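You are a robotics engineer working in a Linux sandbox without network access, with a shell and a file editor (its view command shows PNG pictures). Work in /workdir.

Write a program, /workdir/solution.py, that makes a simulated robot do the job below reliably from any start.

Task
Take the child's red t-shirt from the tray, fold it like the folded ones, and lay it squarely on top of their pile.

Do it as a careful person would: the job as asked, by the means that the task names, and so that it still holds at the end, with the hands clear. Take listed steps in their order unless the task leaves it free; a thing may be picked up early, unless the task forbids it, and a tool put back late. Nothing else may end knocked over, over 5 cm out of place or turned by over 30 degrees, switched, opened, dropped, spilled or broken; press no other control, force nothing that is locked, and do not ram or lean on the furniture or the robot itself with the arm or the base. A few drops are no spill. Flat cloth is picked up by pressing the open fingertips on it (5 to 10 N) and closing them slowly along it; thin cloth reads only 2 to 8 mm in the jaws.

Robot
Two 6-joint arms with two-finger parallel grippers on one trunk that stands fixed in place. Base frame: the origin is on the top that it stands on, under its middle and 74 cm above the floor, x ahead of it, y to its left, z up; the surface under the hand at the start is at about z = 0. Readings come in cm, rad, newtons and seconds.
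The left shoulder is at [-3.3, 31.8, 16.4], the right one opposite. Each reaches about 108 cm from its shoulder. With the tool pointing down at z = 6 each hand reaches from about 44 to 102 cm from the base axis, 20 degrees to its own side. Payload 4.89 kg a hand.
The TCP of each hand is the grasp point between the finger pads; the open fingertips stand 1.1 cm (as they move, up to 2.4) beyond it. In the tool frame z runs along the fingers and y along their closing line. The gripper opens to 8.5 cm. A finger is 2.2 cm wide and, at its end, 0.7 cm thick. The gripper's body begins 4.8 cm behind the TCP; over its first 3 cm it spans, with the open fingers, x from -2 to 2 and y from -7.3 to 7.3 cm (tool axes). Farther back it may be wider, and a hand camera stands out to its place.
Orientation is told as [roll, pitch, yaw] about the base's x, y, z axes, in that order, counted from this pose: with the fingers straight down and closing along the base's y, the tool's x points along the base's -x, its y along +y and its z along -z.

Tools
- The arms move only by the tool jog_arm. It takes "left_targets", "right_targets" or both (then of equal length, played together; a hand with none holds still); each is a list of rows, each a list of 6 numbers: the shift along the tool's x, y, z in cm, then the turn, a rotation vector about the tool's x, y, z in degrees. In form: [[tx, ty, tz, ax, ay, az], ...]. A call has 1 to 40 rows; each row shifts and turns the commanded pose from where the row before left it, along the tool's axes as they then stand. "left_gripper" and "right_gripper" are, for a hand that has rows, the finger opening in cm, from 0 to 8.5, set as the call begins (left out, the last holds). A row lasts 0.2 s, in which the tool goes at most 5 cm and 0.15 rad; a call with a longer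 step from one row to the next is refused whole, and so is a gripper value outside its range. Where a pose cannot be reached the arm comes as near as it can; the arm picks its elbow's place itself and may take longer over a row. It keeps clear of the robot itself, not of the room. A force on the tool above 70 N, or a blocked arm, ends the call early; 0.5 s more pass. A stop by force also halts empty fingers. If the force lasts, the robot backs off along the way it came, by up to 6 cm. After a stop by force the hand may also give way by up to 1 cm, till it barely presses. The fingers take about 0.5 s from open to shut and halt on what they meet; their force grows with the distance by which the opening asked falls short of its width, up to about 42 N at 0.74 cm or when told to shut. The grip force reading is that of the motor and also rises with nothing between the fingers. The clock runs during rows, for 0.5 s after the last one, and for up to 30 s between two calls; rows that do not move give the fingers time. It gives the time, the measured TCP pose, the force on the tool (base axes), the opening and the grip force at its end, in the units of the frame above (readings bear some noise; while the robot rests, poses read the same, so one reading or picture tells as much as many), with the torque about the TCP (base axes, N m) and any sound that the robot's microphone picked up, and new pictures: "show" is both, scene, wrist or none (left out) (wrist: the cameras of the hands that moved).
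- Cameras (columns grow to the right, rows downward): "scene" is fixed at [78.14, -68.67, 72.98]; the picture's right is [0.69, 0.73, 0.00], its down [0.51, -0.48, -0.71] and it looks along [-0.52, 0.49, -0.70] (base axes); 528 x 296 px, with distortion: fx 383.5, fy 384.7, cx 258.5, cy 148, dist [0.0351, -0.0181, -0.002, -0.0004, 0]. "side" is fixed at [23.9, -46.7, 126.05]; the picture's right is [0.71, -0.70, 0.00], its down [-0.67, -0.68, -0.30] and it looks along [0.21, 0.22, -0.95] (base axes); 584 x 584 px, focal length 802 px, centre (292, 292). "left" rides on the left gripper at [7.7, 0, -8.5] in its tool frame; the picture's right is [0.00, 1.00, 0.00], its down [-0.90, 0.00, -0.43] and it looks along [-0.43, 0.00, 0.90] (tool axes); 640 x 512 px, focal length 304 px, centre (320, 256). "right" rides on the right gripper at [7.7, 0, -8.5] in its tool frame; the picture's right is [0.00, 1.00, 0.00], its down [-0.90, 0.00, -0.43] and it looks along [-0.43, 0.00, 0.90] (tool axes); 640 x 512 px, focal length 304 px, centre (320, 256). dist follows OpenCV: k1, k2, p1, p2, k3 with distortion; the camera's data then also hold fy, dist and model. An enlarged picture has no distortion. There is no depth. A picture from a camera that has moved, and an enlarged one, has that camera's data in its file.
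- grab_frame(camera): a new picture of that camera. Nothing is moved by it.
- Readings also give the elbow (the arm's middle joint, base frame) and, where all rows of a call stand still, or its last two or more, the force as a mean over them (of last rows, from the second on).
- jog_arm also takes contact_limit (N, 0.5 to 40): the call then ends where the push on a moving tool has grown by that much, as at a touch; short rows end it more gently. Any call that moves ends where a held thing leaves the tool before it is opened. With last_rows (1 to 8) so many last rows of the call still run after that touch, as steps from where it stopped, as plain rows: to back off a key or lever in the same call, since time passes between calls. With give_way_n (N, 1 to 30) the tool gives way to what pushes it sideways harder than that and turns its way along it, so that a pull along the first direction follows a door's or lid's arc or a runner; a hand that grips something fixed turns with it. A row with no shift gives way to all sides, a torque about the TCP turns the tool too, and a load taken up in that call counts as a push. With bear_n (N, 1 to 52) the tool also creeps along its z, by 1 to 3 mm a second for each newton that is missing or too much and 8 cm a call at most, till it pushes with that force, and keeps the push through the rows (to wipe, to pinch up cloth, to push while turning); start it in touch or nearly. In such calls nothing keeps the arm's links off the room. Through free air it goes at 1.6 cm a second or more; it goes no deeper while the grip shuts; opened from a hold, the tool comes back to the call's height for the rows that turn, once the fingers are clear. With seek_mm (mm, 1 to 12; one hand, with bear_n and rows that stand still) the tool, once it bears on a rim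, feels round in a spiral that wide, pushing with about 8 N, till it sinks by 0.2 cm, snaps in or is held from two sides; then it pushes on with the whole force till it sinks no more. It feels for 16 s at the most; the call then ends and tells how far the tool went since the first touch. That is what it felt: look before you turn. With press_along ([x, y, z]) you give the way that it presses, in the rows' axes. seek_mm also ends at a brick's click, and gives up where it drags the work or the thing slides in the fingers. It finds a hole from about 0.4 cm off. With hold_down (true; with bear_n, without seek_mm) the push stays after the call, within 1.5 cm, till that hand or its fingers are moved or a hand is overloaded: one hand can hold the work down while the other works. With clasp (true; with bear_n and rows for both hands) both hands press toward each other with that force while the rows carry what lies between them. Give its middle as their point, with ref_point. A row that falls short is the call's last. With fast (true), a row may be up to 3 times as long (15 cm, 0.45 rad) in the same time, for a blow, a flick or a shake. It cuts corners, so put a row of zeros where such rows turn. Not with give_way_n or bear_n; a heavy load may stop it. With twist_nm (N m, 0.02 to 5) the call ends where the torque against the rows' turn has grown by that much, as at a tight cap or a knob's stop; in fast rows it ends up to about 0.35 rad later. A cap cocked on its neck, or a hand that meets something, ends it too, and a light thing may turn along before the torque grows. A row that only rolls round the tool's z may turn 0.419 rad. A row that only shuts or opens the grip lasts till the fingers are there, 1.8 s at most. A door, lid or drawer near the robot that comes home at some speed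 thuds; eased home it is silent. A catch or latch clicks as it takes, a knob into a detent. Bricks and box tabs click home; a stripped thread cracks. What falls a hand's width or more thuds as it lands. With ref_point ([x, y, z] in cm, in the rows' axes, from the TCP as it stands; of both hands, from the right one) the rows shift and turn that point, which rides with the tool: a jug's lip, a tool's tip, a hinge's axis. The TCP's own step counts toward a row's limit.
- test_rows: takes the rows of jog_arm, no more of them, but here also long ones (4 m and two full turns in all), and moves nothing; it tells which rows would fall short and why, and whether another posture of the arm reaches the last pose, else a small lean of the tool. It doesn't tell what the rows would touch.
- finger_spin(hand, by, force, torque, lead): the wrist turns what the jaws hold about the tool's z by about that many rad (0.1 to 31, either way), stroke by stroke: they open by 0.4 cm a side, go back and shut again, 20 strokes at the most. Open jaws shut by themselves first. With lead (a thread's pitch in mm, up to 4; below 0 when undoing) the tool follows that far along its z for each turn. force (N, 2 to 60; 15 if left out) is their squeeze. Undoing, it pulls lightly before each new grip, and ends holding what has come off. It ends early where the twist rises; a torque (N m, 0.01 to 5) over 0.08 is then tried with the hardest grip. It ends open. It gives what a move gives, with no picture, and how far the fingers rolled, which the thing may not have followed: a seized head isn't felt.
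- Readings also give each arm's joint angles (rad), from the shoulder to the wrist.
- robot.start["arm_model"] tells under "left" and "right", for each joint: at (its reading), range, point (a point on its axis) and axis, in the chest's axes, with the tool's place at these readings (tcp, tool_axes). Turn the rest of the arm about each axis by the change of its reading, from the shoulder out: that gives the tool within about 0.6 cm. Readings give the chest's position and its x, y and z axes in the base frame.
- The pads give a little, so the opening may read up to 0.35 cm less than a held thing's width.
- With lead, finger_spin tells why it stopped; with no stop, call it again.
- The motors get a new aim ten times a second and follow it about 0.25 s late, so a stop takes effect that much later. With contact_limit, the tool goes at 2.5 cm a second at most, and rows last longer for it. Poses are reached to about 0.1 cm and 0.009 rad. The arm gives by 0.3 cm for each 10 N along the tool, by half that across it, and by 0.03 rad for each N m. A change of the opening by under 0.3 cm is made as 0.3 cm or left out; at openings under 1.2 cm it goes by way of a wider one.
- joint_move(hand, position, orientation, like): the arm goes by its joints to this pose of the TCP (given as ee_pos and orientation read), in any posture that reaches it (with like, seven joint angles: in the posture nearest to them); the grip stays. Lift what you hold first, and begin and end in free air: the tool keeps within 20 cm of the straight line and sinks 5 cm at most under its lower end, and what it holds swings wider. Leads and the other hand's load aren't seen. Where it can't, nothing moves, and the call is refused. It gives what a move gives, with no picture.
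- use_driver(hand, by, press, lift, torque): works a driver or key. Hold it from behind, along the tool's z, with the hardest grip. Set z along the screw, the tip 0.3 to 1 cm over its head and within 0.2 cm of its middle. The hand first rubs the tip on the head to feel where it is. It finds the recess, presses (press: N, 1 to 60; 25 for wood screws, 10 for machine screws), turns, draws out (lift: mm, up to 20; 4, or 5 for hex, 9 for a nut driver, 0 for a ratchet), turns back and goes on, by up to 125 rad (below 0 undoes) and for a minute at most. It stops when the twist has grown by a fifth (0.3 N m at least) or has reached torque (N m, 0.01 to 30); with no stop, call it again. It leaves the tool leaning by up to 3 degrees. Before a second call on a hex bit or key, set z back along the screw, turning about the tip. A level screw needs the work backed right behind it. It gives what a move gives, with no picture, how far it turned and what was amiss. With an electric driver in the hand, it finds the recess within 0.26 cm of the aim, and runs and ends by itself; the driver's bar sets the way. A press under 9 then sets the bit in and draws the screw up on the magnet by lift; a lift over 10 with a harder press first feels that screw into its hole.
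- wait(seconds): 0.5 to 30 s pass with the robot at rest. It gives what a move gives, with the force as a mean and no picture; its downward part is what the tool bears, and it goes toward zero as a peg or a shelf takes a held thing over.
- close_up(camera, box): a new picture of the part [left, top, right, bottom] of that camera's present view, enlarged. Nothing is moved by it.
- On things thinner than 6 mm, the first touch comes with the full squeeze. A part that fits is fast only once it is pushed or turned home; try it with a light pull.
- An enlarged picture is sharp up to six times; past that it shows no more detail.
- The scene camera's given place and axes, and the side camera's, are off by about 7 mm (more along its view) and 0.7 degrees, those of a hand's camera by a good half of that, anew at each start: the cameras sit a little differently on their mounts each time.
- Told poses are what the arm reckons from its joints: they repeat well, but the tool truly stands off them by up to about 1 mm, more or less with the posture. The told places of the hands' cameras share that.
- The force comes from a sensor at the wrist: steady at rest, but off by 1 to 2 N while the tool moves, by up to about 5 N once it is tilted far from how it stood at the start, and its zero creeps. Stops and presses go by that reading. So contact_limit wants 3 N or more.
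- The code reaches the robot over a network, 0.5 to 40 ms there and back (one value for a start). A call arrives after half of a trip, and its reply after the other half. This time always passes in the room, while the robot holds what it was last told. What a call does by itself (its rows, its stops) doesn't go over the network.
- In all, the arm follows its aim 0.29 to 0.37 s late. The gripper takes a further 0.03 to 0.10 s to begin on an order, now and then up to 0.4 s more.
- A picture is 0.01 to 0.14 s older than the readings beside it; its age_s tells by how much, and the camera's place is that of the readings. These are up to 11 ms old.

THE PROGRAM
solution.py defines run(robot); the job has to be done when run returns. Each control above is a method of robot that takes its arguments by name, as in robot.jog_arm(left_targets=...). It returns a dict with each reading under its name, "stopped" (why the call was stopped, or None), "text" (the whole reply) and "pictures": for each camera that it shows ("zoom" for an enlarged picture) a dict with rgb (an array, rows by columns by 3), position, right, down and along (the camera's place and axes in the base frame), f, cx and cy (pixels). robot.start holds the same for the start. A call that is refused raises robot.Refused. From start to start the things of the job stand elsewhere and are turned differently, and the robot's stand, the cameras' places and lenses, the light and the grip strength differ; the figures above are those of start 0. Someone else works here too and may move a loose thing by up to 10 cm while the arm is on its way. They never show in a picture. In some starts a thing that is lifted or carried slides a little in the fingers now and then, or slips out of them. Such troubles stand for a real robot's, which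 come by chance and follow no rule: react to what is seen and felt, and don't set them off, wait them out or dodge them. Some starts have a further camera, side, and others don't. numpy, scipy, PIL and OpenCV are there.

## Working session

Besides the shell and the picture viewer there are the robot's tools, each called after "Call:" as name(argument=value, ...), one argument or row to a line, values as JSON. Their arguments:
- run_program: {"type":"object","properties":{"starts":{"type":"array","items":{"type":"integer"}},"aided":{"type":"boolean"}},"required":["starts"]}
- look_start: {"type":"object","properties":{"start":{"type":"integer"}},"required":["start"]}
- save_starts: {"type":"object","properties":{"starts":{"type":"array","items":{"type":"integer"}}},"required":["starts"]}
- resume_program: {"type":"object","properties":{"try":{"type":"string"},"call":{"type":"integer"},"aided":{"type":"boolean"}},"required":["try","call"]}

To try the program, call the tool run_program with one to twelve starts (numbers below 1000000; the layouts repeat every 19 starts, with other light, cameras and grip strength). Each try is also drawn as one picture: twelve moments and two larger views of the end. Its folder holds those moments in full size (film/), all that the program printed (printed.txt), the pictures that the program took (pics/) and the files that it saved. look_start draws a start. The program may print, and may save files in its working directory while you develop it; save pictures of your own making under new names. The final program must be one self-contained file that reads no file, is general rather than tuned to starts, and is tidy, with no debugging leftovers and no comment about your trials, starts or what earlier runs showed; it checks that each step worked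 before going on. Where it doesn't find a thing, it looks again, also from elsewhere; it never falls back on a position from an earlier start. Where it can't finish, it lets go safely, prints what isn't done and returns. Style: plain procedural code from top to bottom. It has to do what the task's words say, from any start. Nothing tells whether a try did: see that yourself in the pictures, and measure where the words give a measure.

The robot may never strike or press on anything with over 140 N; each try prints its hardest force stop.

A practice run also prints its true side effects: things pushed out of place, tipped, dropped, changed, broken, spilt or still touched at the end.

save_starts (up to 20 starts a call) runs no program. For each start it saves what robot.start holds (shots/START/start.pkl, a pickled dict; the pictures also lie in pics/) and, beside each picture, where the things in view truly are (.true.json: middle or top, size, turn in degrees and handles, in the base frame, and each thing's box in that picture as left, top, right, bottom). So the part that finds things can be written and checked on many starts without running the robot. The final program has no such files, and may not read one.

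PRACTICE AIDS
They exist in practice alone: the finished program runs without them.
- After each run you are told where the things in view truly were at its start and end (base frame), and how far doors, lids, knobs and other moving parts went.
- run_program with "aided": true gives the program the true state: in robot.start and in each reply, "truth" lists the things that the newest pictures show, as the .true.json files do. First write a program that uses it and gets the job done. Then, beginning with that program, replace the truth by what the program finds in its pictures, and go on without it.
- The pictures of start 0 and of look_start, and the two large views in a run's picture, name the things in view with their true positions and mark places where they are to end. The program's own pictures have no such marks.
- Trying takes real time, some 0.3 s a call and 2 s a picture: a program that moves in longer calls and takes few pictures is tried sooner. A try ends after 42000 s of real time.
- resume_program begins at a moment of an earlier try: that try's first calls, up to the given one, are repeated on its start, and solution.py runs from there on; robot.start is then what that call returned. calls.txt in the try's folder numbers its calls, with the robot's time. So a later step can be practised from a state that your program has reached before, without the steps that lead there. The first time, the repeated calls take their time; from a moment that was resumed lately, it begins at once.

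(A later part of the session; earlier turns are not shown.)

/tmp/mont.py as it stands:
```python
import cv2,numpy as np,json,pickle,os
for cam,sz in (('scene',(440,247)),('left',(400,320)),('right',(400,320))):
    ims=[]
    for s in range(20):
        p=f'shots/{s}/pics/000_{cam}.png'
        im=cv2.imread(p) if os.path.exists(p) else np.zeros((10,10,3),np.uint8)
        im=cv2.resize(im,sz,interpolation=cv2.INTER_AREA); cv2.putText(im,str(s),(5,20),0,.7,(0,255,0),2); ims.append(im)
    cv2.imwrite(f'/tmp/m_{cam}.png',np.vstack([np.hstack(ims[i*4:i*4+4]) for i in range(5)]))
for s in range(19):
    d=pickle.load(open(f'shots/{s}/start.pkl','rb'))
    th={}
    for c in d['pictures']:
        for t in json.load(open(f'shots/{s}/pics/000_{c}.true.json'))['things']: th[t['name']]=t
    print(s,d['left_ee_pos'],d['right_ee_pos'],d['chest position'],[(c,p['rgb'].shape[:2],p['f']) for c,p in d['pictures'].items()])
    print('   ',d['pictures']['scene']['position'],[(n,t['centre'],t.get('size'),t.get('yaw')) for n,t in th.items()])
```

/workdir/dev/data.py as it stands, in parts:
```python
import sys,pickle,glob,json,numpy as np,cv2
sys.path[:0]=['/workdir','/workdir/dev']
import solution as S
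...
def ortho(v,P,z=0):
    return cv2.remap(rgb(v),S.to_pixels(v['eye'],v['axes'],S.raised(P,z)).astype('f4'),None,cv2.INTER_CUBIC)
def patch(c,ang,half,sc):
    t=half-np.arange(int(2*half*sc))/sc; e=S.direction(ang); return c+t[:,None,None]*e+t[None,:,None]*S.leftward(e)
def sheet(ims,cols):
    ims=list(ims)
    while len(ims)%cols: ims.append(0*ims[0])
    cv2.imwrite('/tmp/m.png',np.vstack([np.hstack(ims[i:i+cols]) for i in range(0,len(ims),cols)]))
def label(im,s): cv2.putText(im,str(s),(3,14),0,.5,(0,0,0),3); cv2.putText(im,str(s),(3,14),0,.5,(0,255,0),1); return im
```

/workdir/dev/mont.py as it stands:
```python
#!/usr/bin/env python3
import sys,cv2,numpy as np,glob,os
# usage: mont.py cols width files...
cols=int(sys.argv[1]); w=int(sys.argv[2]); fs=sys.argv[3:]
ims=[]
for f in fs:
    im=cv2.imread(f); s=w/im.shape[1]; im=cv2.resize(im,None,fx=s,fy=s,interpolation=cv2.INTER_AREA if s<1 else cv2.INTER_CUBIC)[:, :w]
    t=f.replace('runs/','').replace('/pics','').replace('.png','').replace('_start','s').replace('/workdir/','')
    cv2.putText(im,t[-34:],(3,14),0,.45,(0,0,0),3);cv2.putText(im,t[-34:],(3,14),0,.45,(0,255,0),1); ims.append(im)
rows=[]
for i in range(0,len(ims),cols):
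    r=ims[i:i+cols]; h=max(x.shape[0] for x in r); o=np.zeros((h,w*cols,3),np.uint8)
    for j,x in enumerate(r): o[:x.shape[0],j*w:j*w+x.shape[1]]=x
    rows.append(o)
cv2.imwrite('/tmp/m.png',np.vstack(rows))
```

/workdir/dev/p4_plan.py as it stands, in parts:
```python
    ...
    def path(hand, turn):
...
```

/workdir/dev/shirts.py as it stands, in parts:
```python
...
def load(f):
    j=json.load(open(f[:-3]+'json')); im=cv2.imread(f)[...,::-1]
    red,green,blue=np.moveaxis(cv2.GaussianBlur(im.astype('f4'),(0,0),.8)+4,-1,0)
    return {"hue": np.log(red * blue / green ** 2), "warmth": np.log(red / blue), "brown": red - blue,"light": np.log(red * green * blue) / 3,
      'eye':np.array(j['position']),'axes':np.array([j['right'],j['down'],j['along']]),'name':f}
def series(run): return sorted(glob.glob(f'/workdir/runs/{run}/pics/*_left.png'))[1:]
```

View /tmp/m.png

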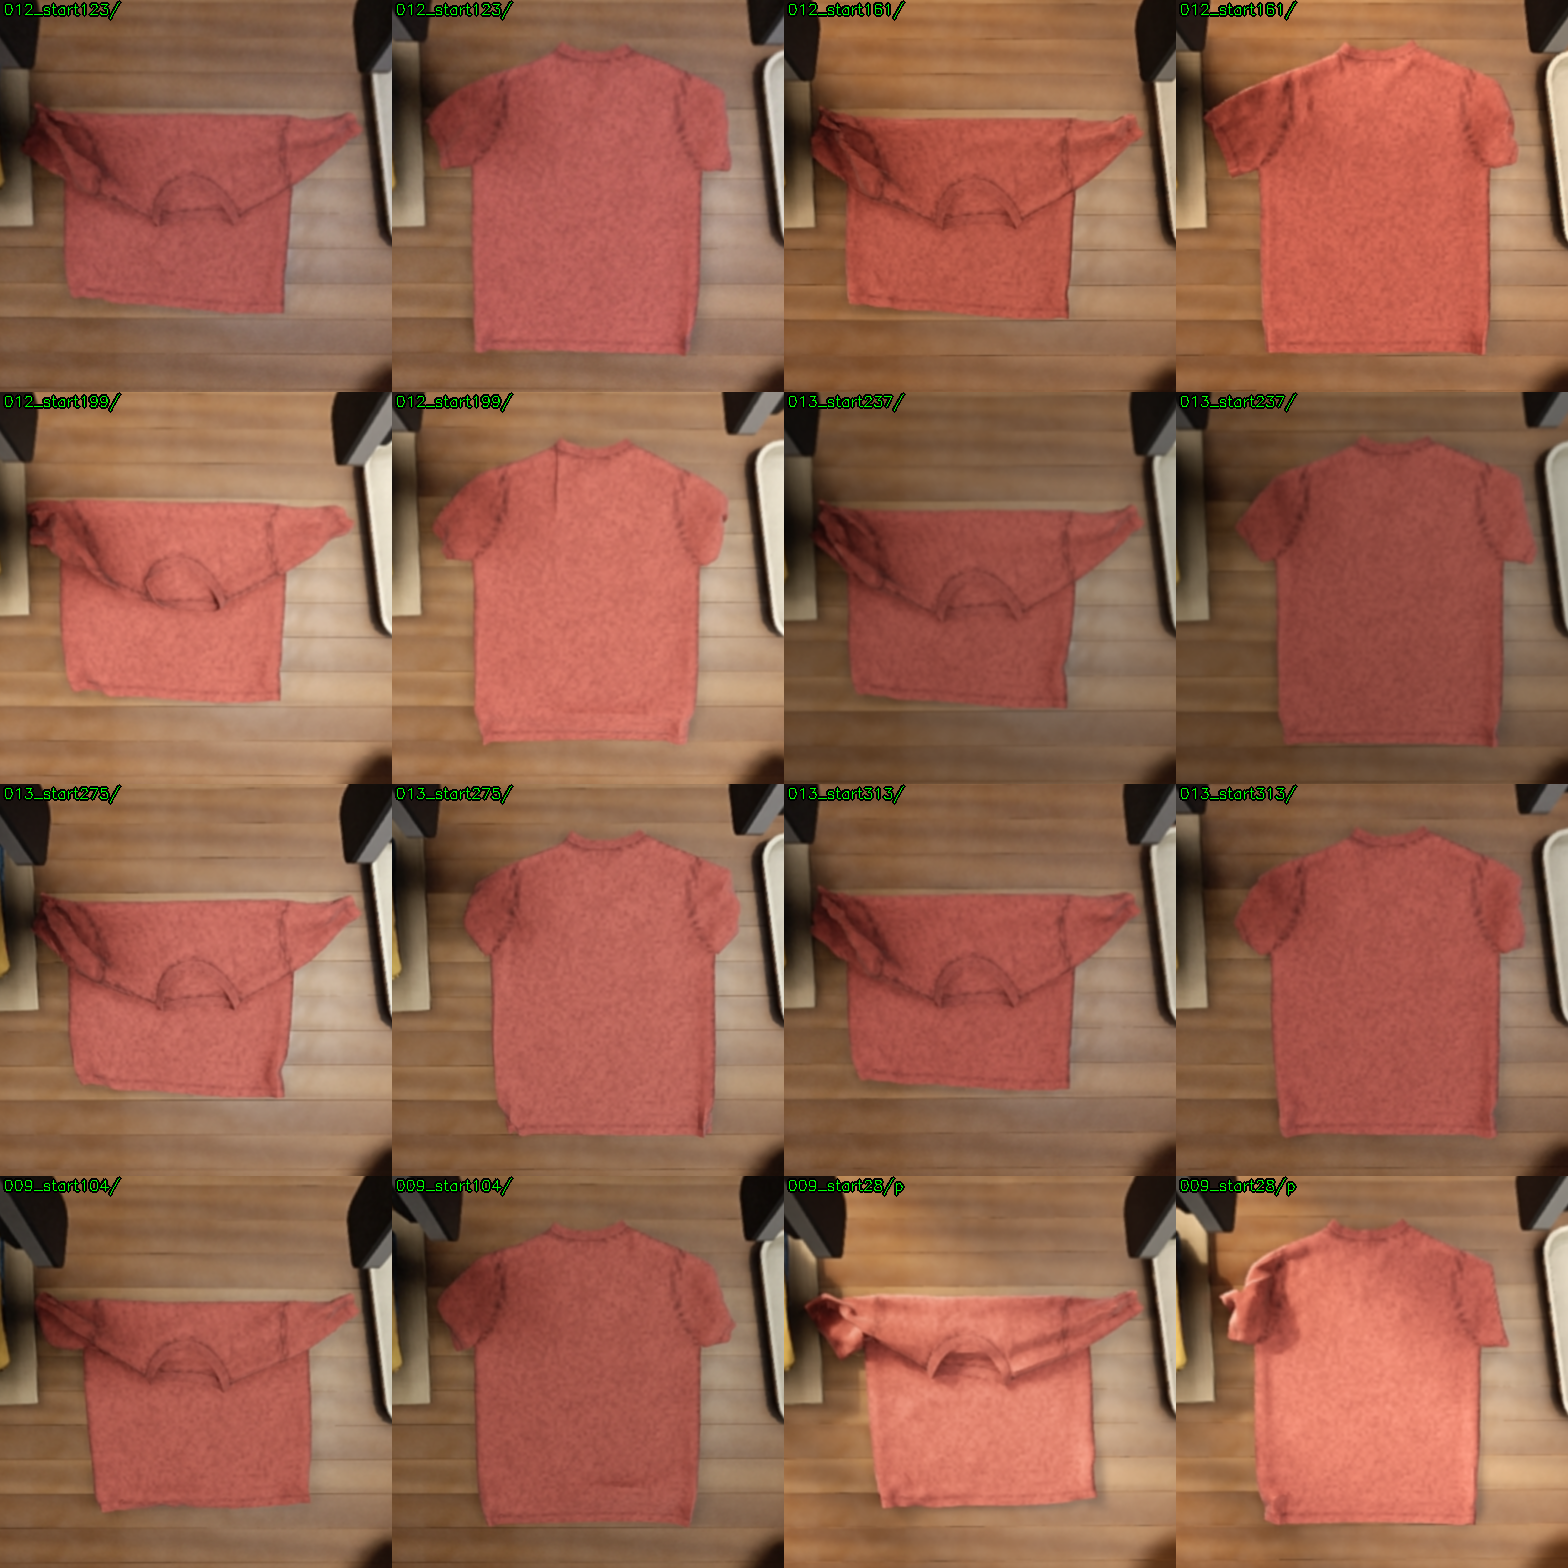

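```bash
cd /workdir && export OMP_NUM_THREADS=1 && python - <<'E'
import sys; sys.path.insert(0,'/workdir/dev')
from data import *; from shirts import *
ims=[]
for r in ('013_start294','013_start313','013_start332'):
    fs=series(r)
    for f in fs[2:]:
        v=load(f); c=np.array([42,0]) if f!=fs[-1] else np.array([52,34]); 
        ims.append(label(ortho(v,patch(c,0,25,5.4) if f!=fs[-1] else patch(c,0,15,9),.5 if f!=fs[-1] else 5.5),f[14:27]+f[-12:-9]))
    print(r,len(fs))
sheet(ims,6)
E
cat runs/013_start294/log.txt runs/013_start294/printed.txt 2>/dev/null | cut -c1-220 | tail -32
```

```text
013_start294 8
013_start313 8
013_start332 8
pinch 12.0 [0.44, 0.39] [13.3, 11.7] [np.float64(3.18), np.float64(3.31)]
hem w 14.29090141172194
pinch 37.1 [0.36, 0.23] [38.6, 38.8] [np.float64(2.65), np.float64(2.66)]
[[1.2, -1.8, 1.7], [1.0, 1.9, 1.1]]
52.7 496
    3:-12.6/10.3 8:-19.8/20.0 14:-20.8/21.5 20:-16.3/16.1 26:-16.2/16.1 32:-15.8/16.0 38:-15.4/15.4 v 0.0 44.3 o [63.6 -1.3] -179.4
1 sl [20.7 11.9] [20.7 11.9]
pinch 60.0 [0.36] [38.8] [np.float64(2.64)]
  end [[-1.5, 1.5, 0.4]]
    3:-13.0/8.2 8:-19.7/8.7 14:-20.9/8.6 20:-16.3/8.5 26:-16.0/8.5 32:-15.8/12.2 38:-15.5/15.4 v 0.0 44.1 o [63.6 -1.3] -179.6
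1 hem [13.1 36.2] [13.5 39.3]
pinch 75.0 [0.31] [38.2] [np.float64(2.64)]
  end [[-0.6, 1.4, 0.8]]
    3:-13.0/8.0 8:-19.9/8.5 14:-20.9/8.6 20:-16.3/8.6 26:-16.1/8.8 32:-15.6/9.1 38:-15.5/8.8 v -0.0 44.3 o [63.6 -1.3] -179.5
-1 sl [-19.5  16.1] [-19.5  16.1]
pinch 88.7 [0.36] [38.5] [np.float64(2.69)]
  end [[2.0, -1.4, -1.0]]
    3:-8.0/7.9 8:-7.9/8.5 14:-8.2/8.6 20:-8.2/8.7 26:-8.6/8.8 32:-10.5/9.1 38:-14.8/8.9 v 0.1 43.9 o [63.8 -2.9] 179.0
-1 hem [-13.1  37.4] [-14.3  40. ]
pinch 103.7 [0.23] [38.2] [np.float64(2.63)]
  end [[2.8, -1.1, 1.6]]
    3:-8.1/7.9 8:-8.1/8.5 14:-8.4/8.6 20:-8.4/8.6 26:-9.0/8.8 32:-9.3/9.1 38:-9.0/8.7 v 0.0 44.0 o [63.7 -2.9] 178.9
{'name': 'small red t-shirt', 'centre': [42.2, -2.4, 0.8], 'corners': [[19.9, 5.9, 1.0], [20.0, -10.7, 0.2], [62.0, -10.3, 0.4], [63.3, 1.7, 0.2]], 'top_z': 4.3, 'own_corners': [[20.7, -5.3, 0.7], [22.3, 3.0, 2.1], [50.7
pinch 124.3 [0.36] [39.0] [np.float64(2.64)]
  end [[0.7, 0.3, -1.6]]
    -19:-9.0/7.3 -15:-9.2/8.6 -11:-9.2/8.8 -7:-9.0/8.9 -3:-9.2/9.2 v -22.1 0.1 o [41.8 -2.6] 177.4
{'name': 'small red t-shirt', 'centre': [50.3, -2.8, 1.5], 'corners': [[41.9, -10.4, 1.4], [62.2, -11.0, 1.3], [61.0, 3.6, 2.3], [41.9, 5.8, 2.4]], 'top_z': 4.7, 'own_corners': [[61.8, -6.4, 0.2], [58.8, -1.4, 0.4], [48.
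pinch 147.3 [1.17] [36.7] [np.float64(3.47)]
  end [-2.1, -0.2, 4.4]
    7:-7.1/5.5 11:-8.6/8.0 15:-9.0/8.6 19:-9.1/9.3 v 6.9 26.9 o [40.1 34.4] 3.0
{'name': 'small red t-shirt', 'centre': [58.6, 35.6, 5.9], 'corners': [[47.0, 42.4, 6.3], [48.0, 28.7, 6.4], [66.4, 27.1, 4.5], [66.5, 44.0, 3.1]], 'top_z': 8.5, 'own_corners': [[48.0, 31.5, 5.4], [51.4, 36.2, 6.8], [58.
163.6 1488
```

View /tmp/m.png

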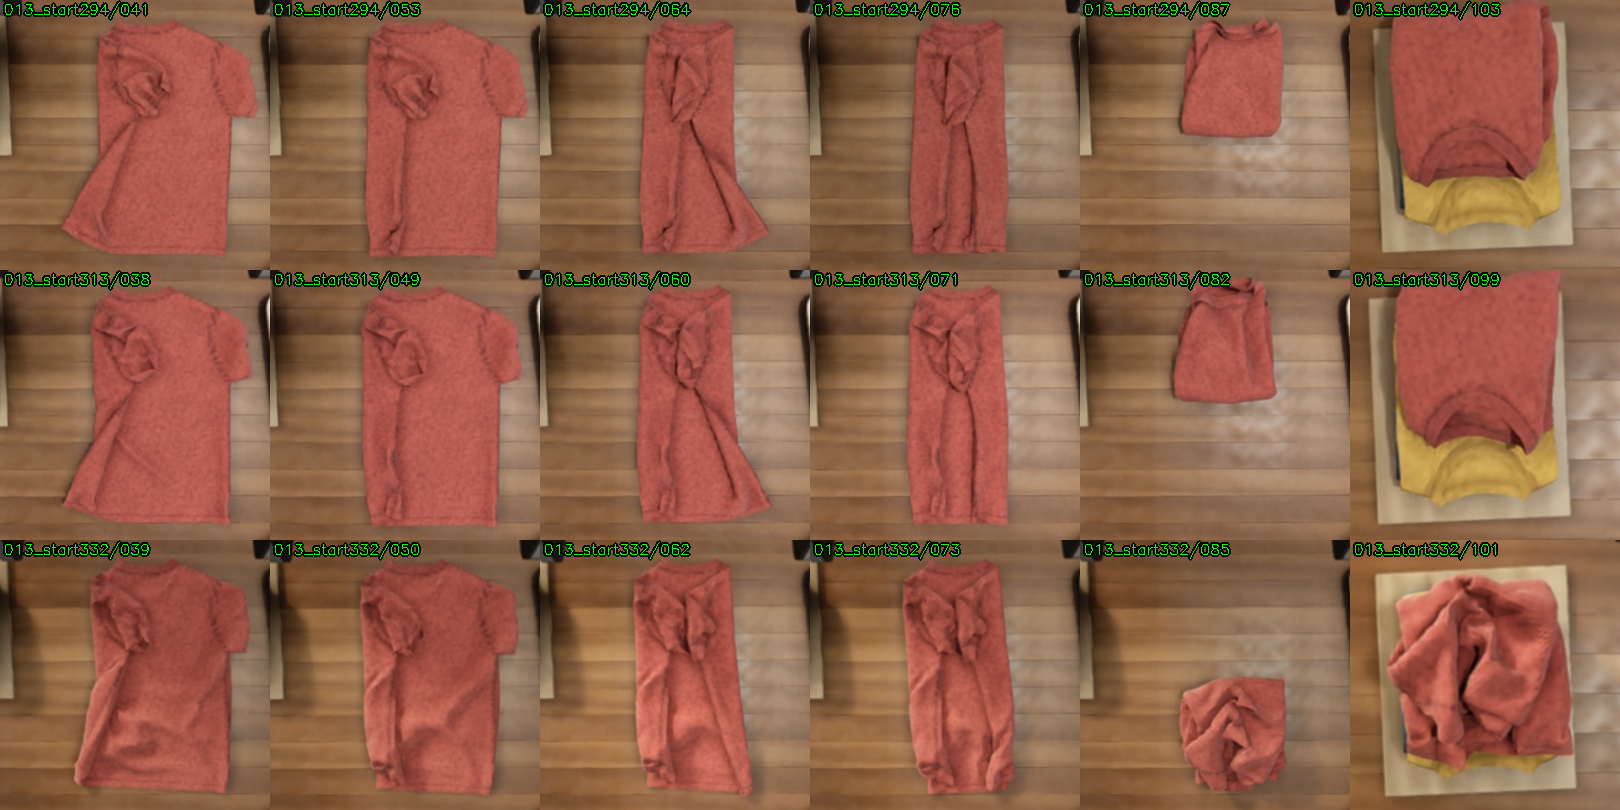

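```bash
cd /workdir && cat runs/006_start28/pics/018_zoom.json | tr -d ' \n'; echo; cat runs/006_start28/pics/017_right.json | tr -d ' \n'; echo; sed -n 80,200p dev/lib0.py | grep -n -A8 "def release"; grep -rh "stopped" runs/*/printed.txt runs/*/log.txt 2>/dev/null | sort | uniq -c | head; head -8 runs/012_start1*/log.txt | cut -c1-260 | grep -v "^$" | head -30; python dev/mont.py 5 330 runs/00[678]_start*/pics/*zoom.png
```

```text
{"position":[42.12,-2.92,54.87],"right":[0.007,1.0,0.0001],"down":[1.0,-0.007,-0.0006],"along":[-0.0006,0.0001,-1.0],"f":607.6,"cx":320.0,"cy":392.0,"age_s":0.13}
{"position":[42.12,-2.92,54.87],"right":[0.0071,1.0,0.0001],"down":[1.0,-0.0071,-0.0002],"along":[-0.0002,0.0001,-1.0],"f":303.8,"cx":320.0,"cy":256.0,"age_s":0.11}
38:def release(hs,opening=3,up=10,back=0):
39-    still(hs,1,opening)
40-    go(**{h:(pose(h)[0]+up*UP-back*pose(h)[1][:,2],None) for h in hs},step=3)
41-def spread(w,shake=False,x0=23,x1=53):
42-    t=thing('tray'); a=t['yaw']-81
43-    def T(x,y,z=.5): return np.r_[t['centre'][:2],0]+Rot.from_euler('z',a,degrees=True).apply([x-54.5,y+38.9,z])
44-    go(left=((45,-10,25),down(a+30)),right=((55,-50,25),down(a)))
45-    pinch2(right=(T(58.5,-47.8),down(a-75))); pinch2(left=(T(48.3,-31.3),down(a+60)))
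46-    go(left=[((42,-15,32),down(60)),((x0+6,w-1,44),down(60)),((x0,w,42),None)],right=[((48,-42,32),down(-60)),((x0+6,1-w,44),down(-60)),((x0,-w,42),None)],step=4); say('left','right'); keys()
      1 0.0914463996887207 left hand would fall short: row 2 (row 2: the arm can't take that pose from this posture; short by 8.1 cm and 0.0 rad; no clear posture reaches the last pose from here; it does with the tool turned by [-0.262, 0.0, 0.0] rad about the base axes) dict_keys(['stopped', 'text', 'left hand would fall short', 'truth', 'pictures'])
      1 0.20130634307861328 left hand would fall short: row 1, 2 (row 1: the arm would meet the robot's body; short by 14.0 cm and 0.0 rad; another posture of the arm reaches the last pose) dict_keys(['stopped', 'text', 'left hand would fall short', 'truth', 'pictures'])
      1 0.5489377975463867 taken dict_keys(['stopped', 'text', 'taken', 'truth', 'pictures'])
      1 0.882481575012207 taken dict_keys(['stopped', 'text', 'taken', 'truth', 'pictures'])
      2 dict_keys(['stopped', 'text', 'time_s', 'left_ee_pos', 'left_orientation', 'left_force', 'left_wrist_torque', 'left_opening', 'left_finger_force', 'left_joint angles', 'left_elbow', 'right_ee_pos', 'right_orientation', 'right_force', 'right_wrist_torque', 'right_opening', 'right_finger_force', 'right_joint angles', 'right_elbow', "left joints allow a turn about the tool's z of", "right joints allow a turn about the tool's z of", 'chest position', 'chest axes', 'truth', 'pictures'])
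      2 stopped stopped in row 3 (right hand): the held thing left the tool; the commanded pose is now the measured one
==> runs/012_start123/log.txt <==
0.0 0
pinch 7.3 [0.37, 0.31] [42.0, 42.4] [np.float64(3.21), np.float64(3.31)]
hem w 14.100719065674843
pinch 32.5 [0.31, 0.31] [41.8, 42.5] [np.float64(2.65), np.float64(2.68)]
[[0.0, -2.7, 0.4], [1.0, 3.7, 1.1]]
47.3 796
    3:-13.2/10.7 8:-19.7/20.5 14:-20.2/22.3 20:-16.4/16.5 26:-16.4/16.4 32:-16.3/16.3 38:-16.0/16.1 v -0.0 44.6 o [64.   0.1] 179.3
1 sl [21.1 11.7] [21.1 11.7]
==> runs/012_start142/log.txt <==
0.0 0
pinch 12.0 [0.41, 0.33] [13.9, 41.8] [np.float64(3.19), np.float64(3.23)]
17.7 ('l', [22.92, 23.32, 42.0], 0.33, 41.5, [0.3, -7.1, -0.8]) ('r', [22.98, -23.37, 42.01], 0.44, 14.1, [-0.2, 7.3, 0.2]) 558
hem w 14.33467950090095
pinch 36.8 [0.3, 0.33] [41.7, 42.1] [np.float64(2.68), np.float64(2.64)]
[[0.6, -2.9, 1.2], [-0.1, 2.5, 0.1]]
51.4 1062
    3:-12.5/9.5 8:-19.3/20.3 14:-19.6/21.4 20:-16.3/16.1 26:-16.3/16.2 32:-16.2/16.3 38:-16.0/16.1 v -0.0 44.9 o [63.9  0.1] -179.9
==> runs/012_start161/log.txt <==
0.0 0
pinch 11.7 [0.43, 0.36] [5.9, 22.8] [np.float64(3.14), np.float64(3.32)]
hem w 14.640950076565364
pinch 35.8 [0.32, 0.32] [23.3, 23.2] [np.float64(2.64), np.float64(2.6)]
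[[0.3, -2.4, 0.3], [0.8, 2.9, 0.6]]
50.0 976
    3:-13.2/10.2 8:-19.1/21.7 14:-20.3/22.3 20:-16.4/16.3 26:-16.3/16.4 32:-16.4/16.4 38:-16.3/16.3 v 0.0 44.8 o [64.1 -0.1] -179.3
1 sl [22.5 10.6] [22.5 10.6]
==> runs/012_start180/log.txt <==
0.0 0
pinch 12.1 [0.41, 0.2] [14.2, 41.8] [np.float64(3.2), np.float64(3.26)]
```

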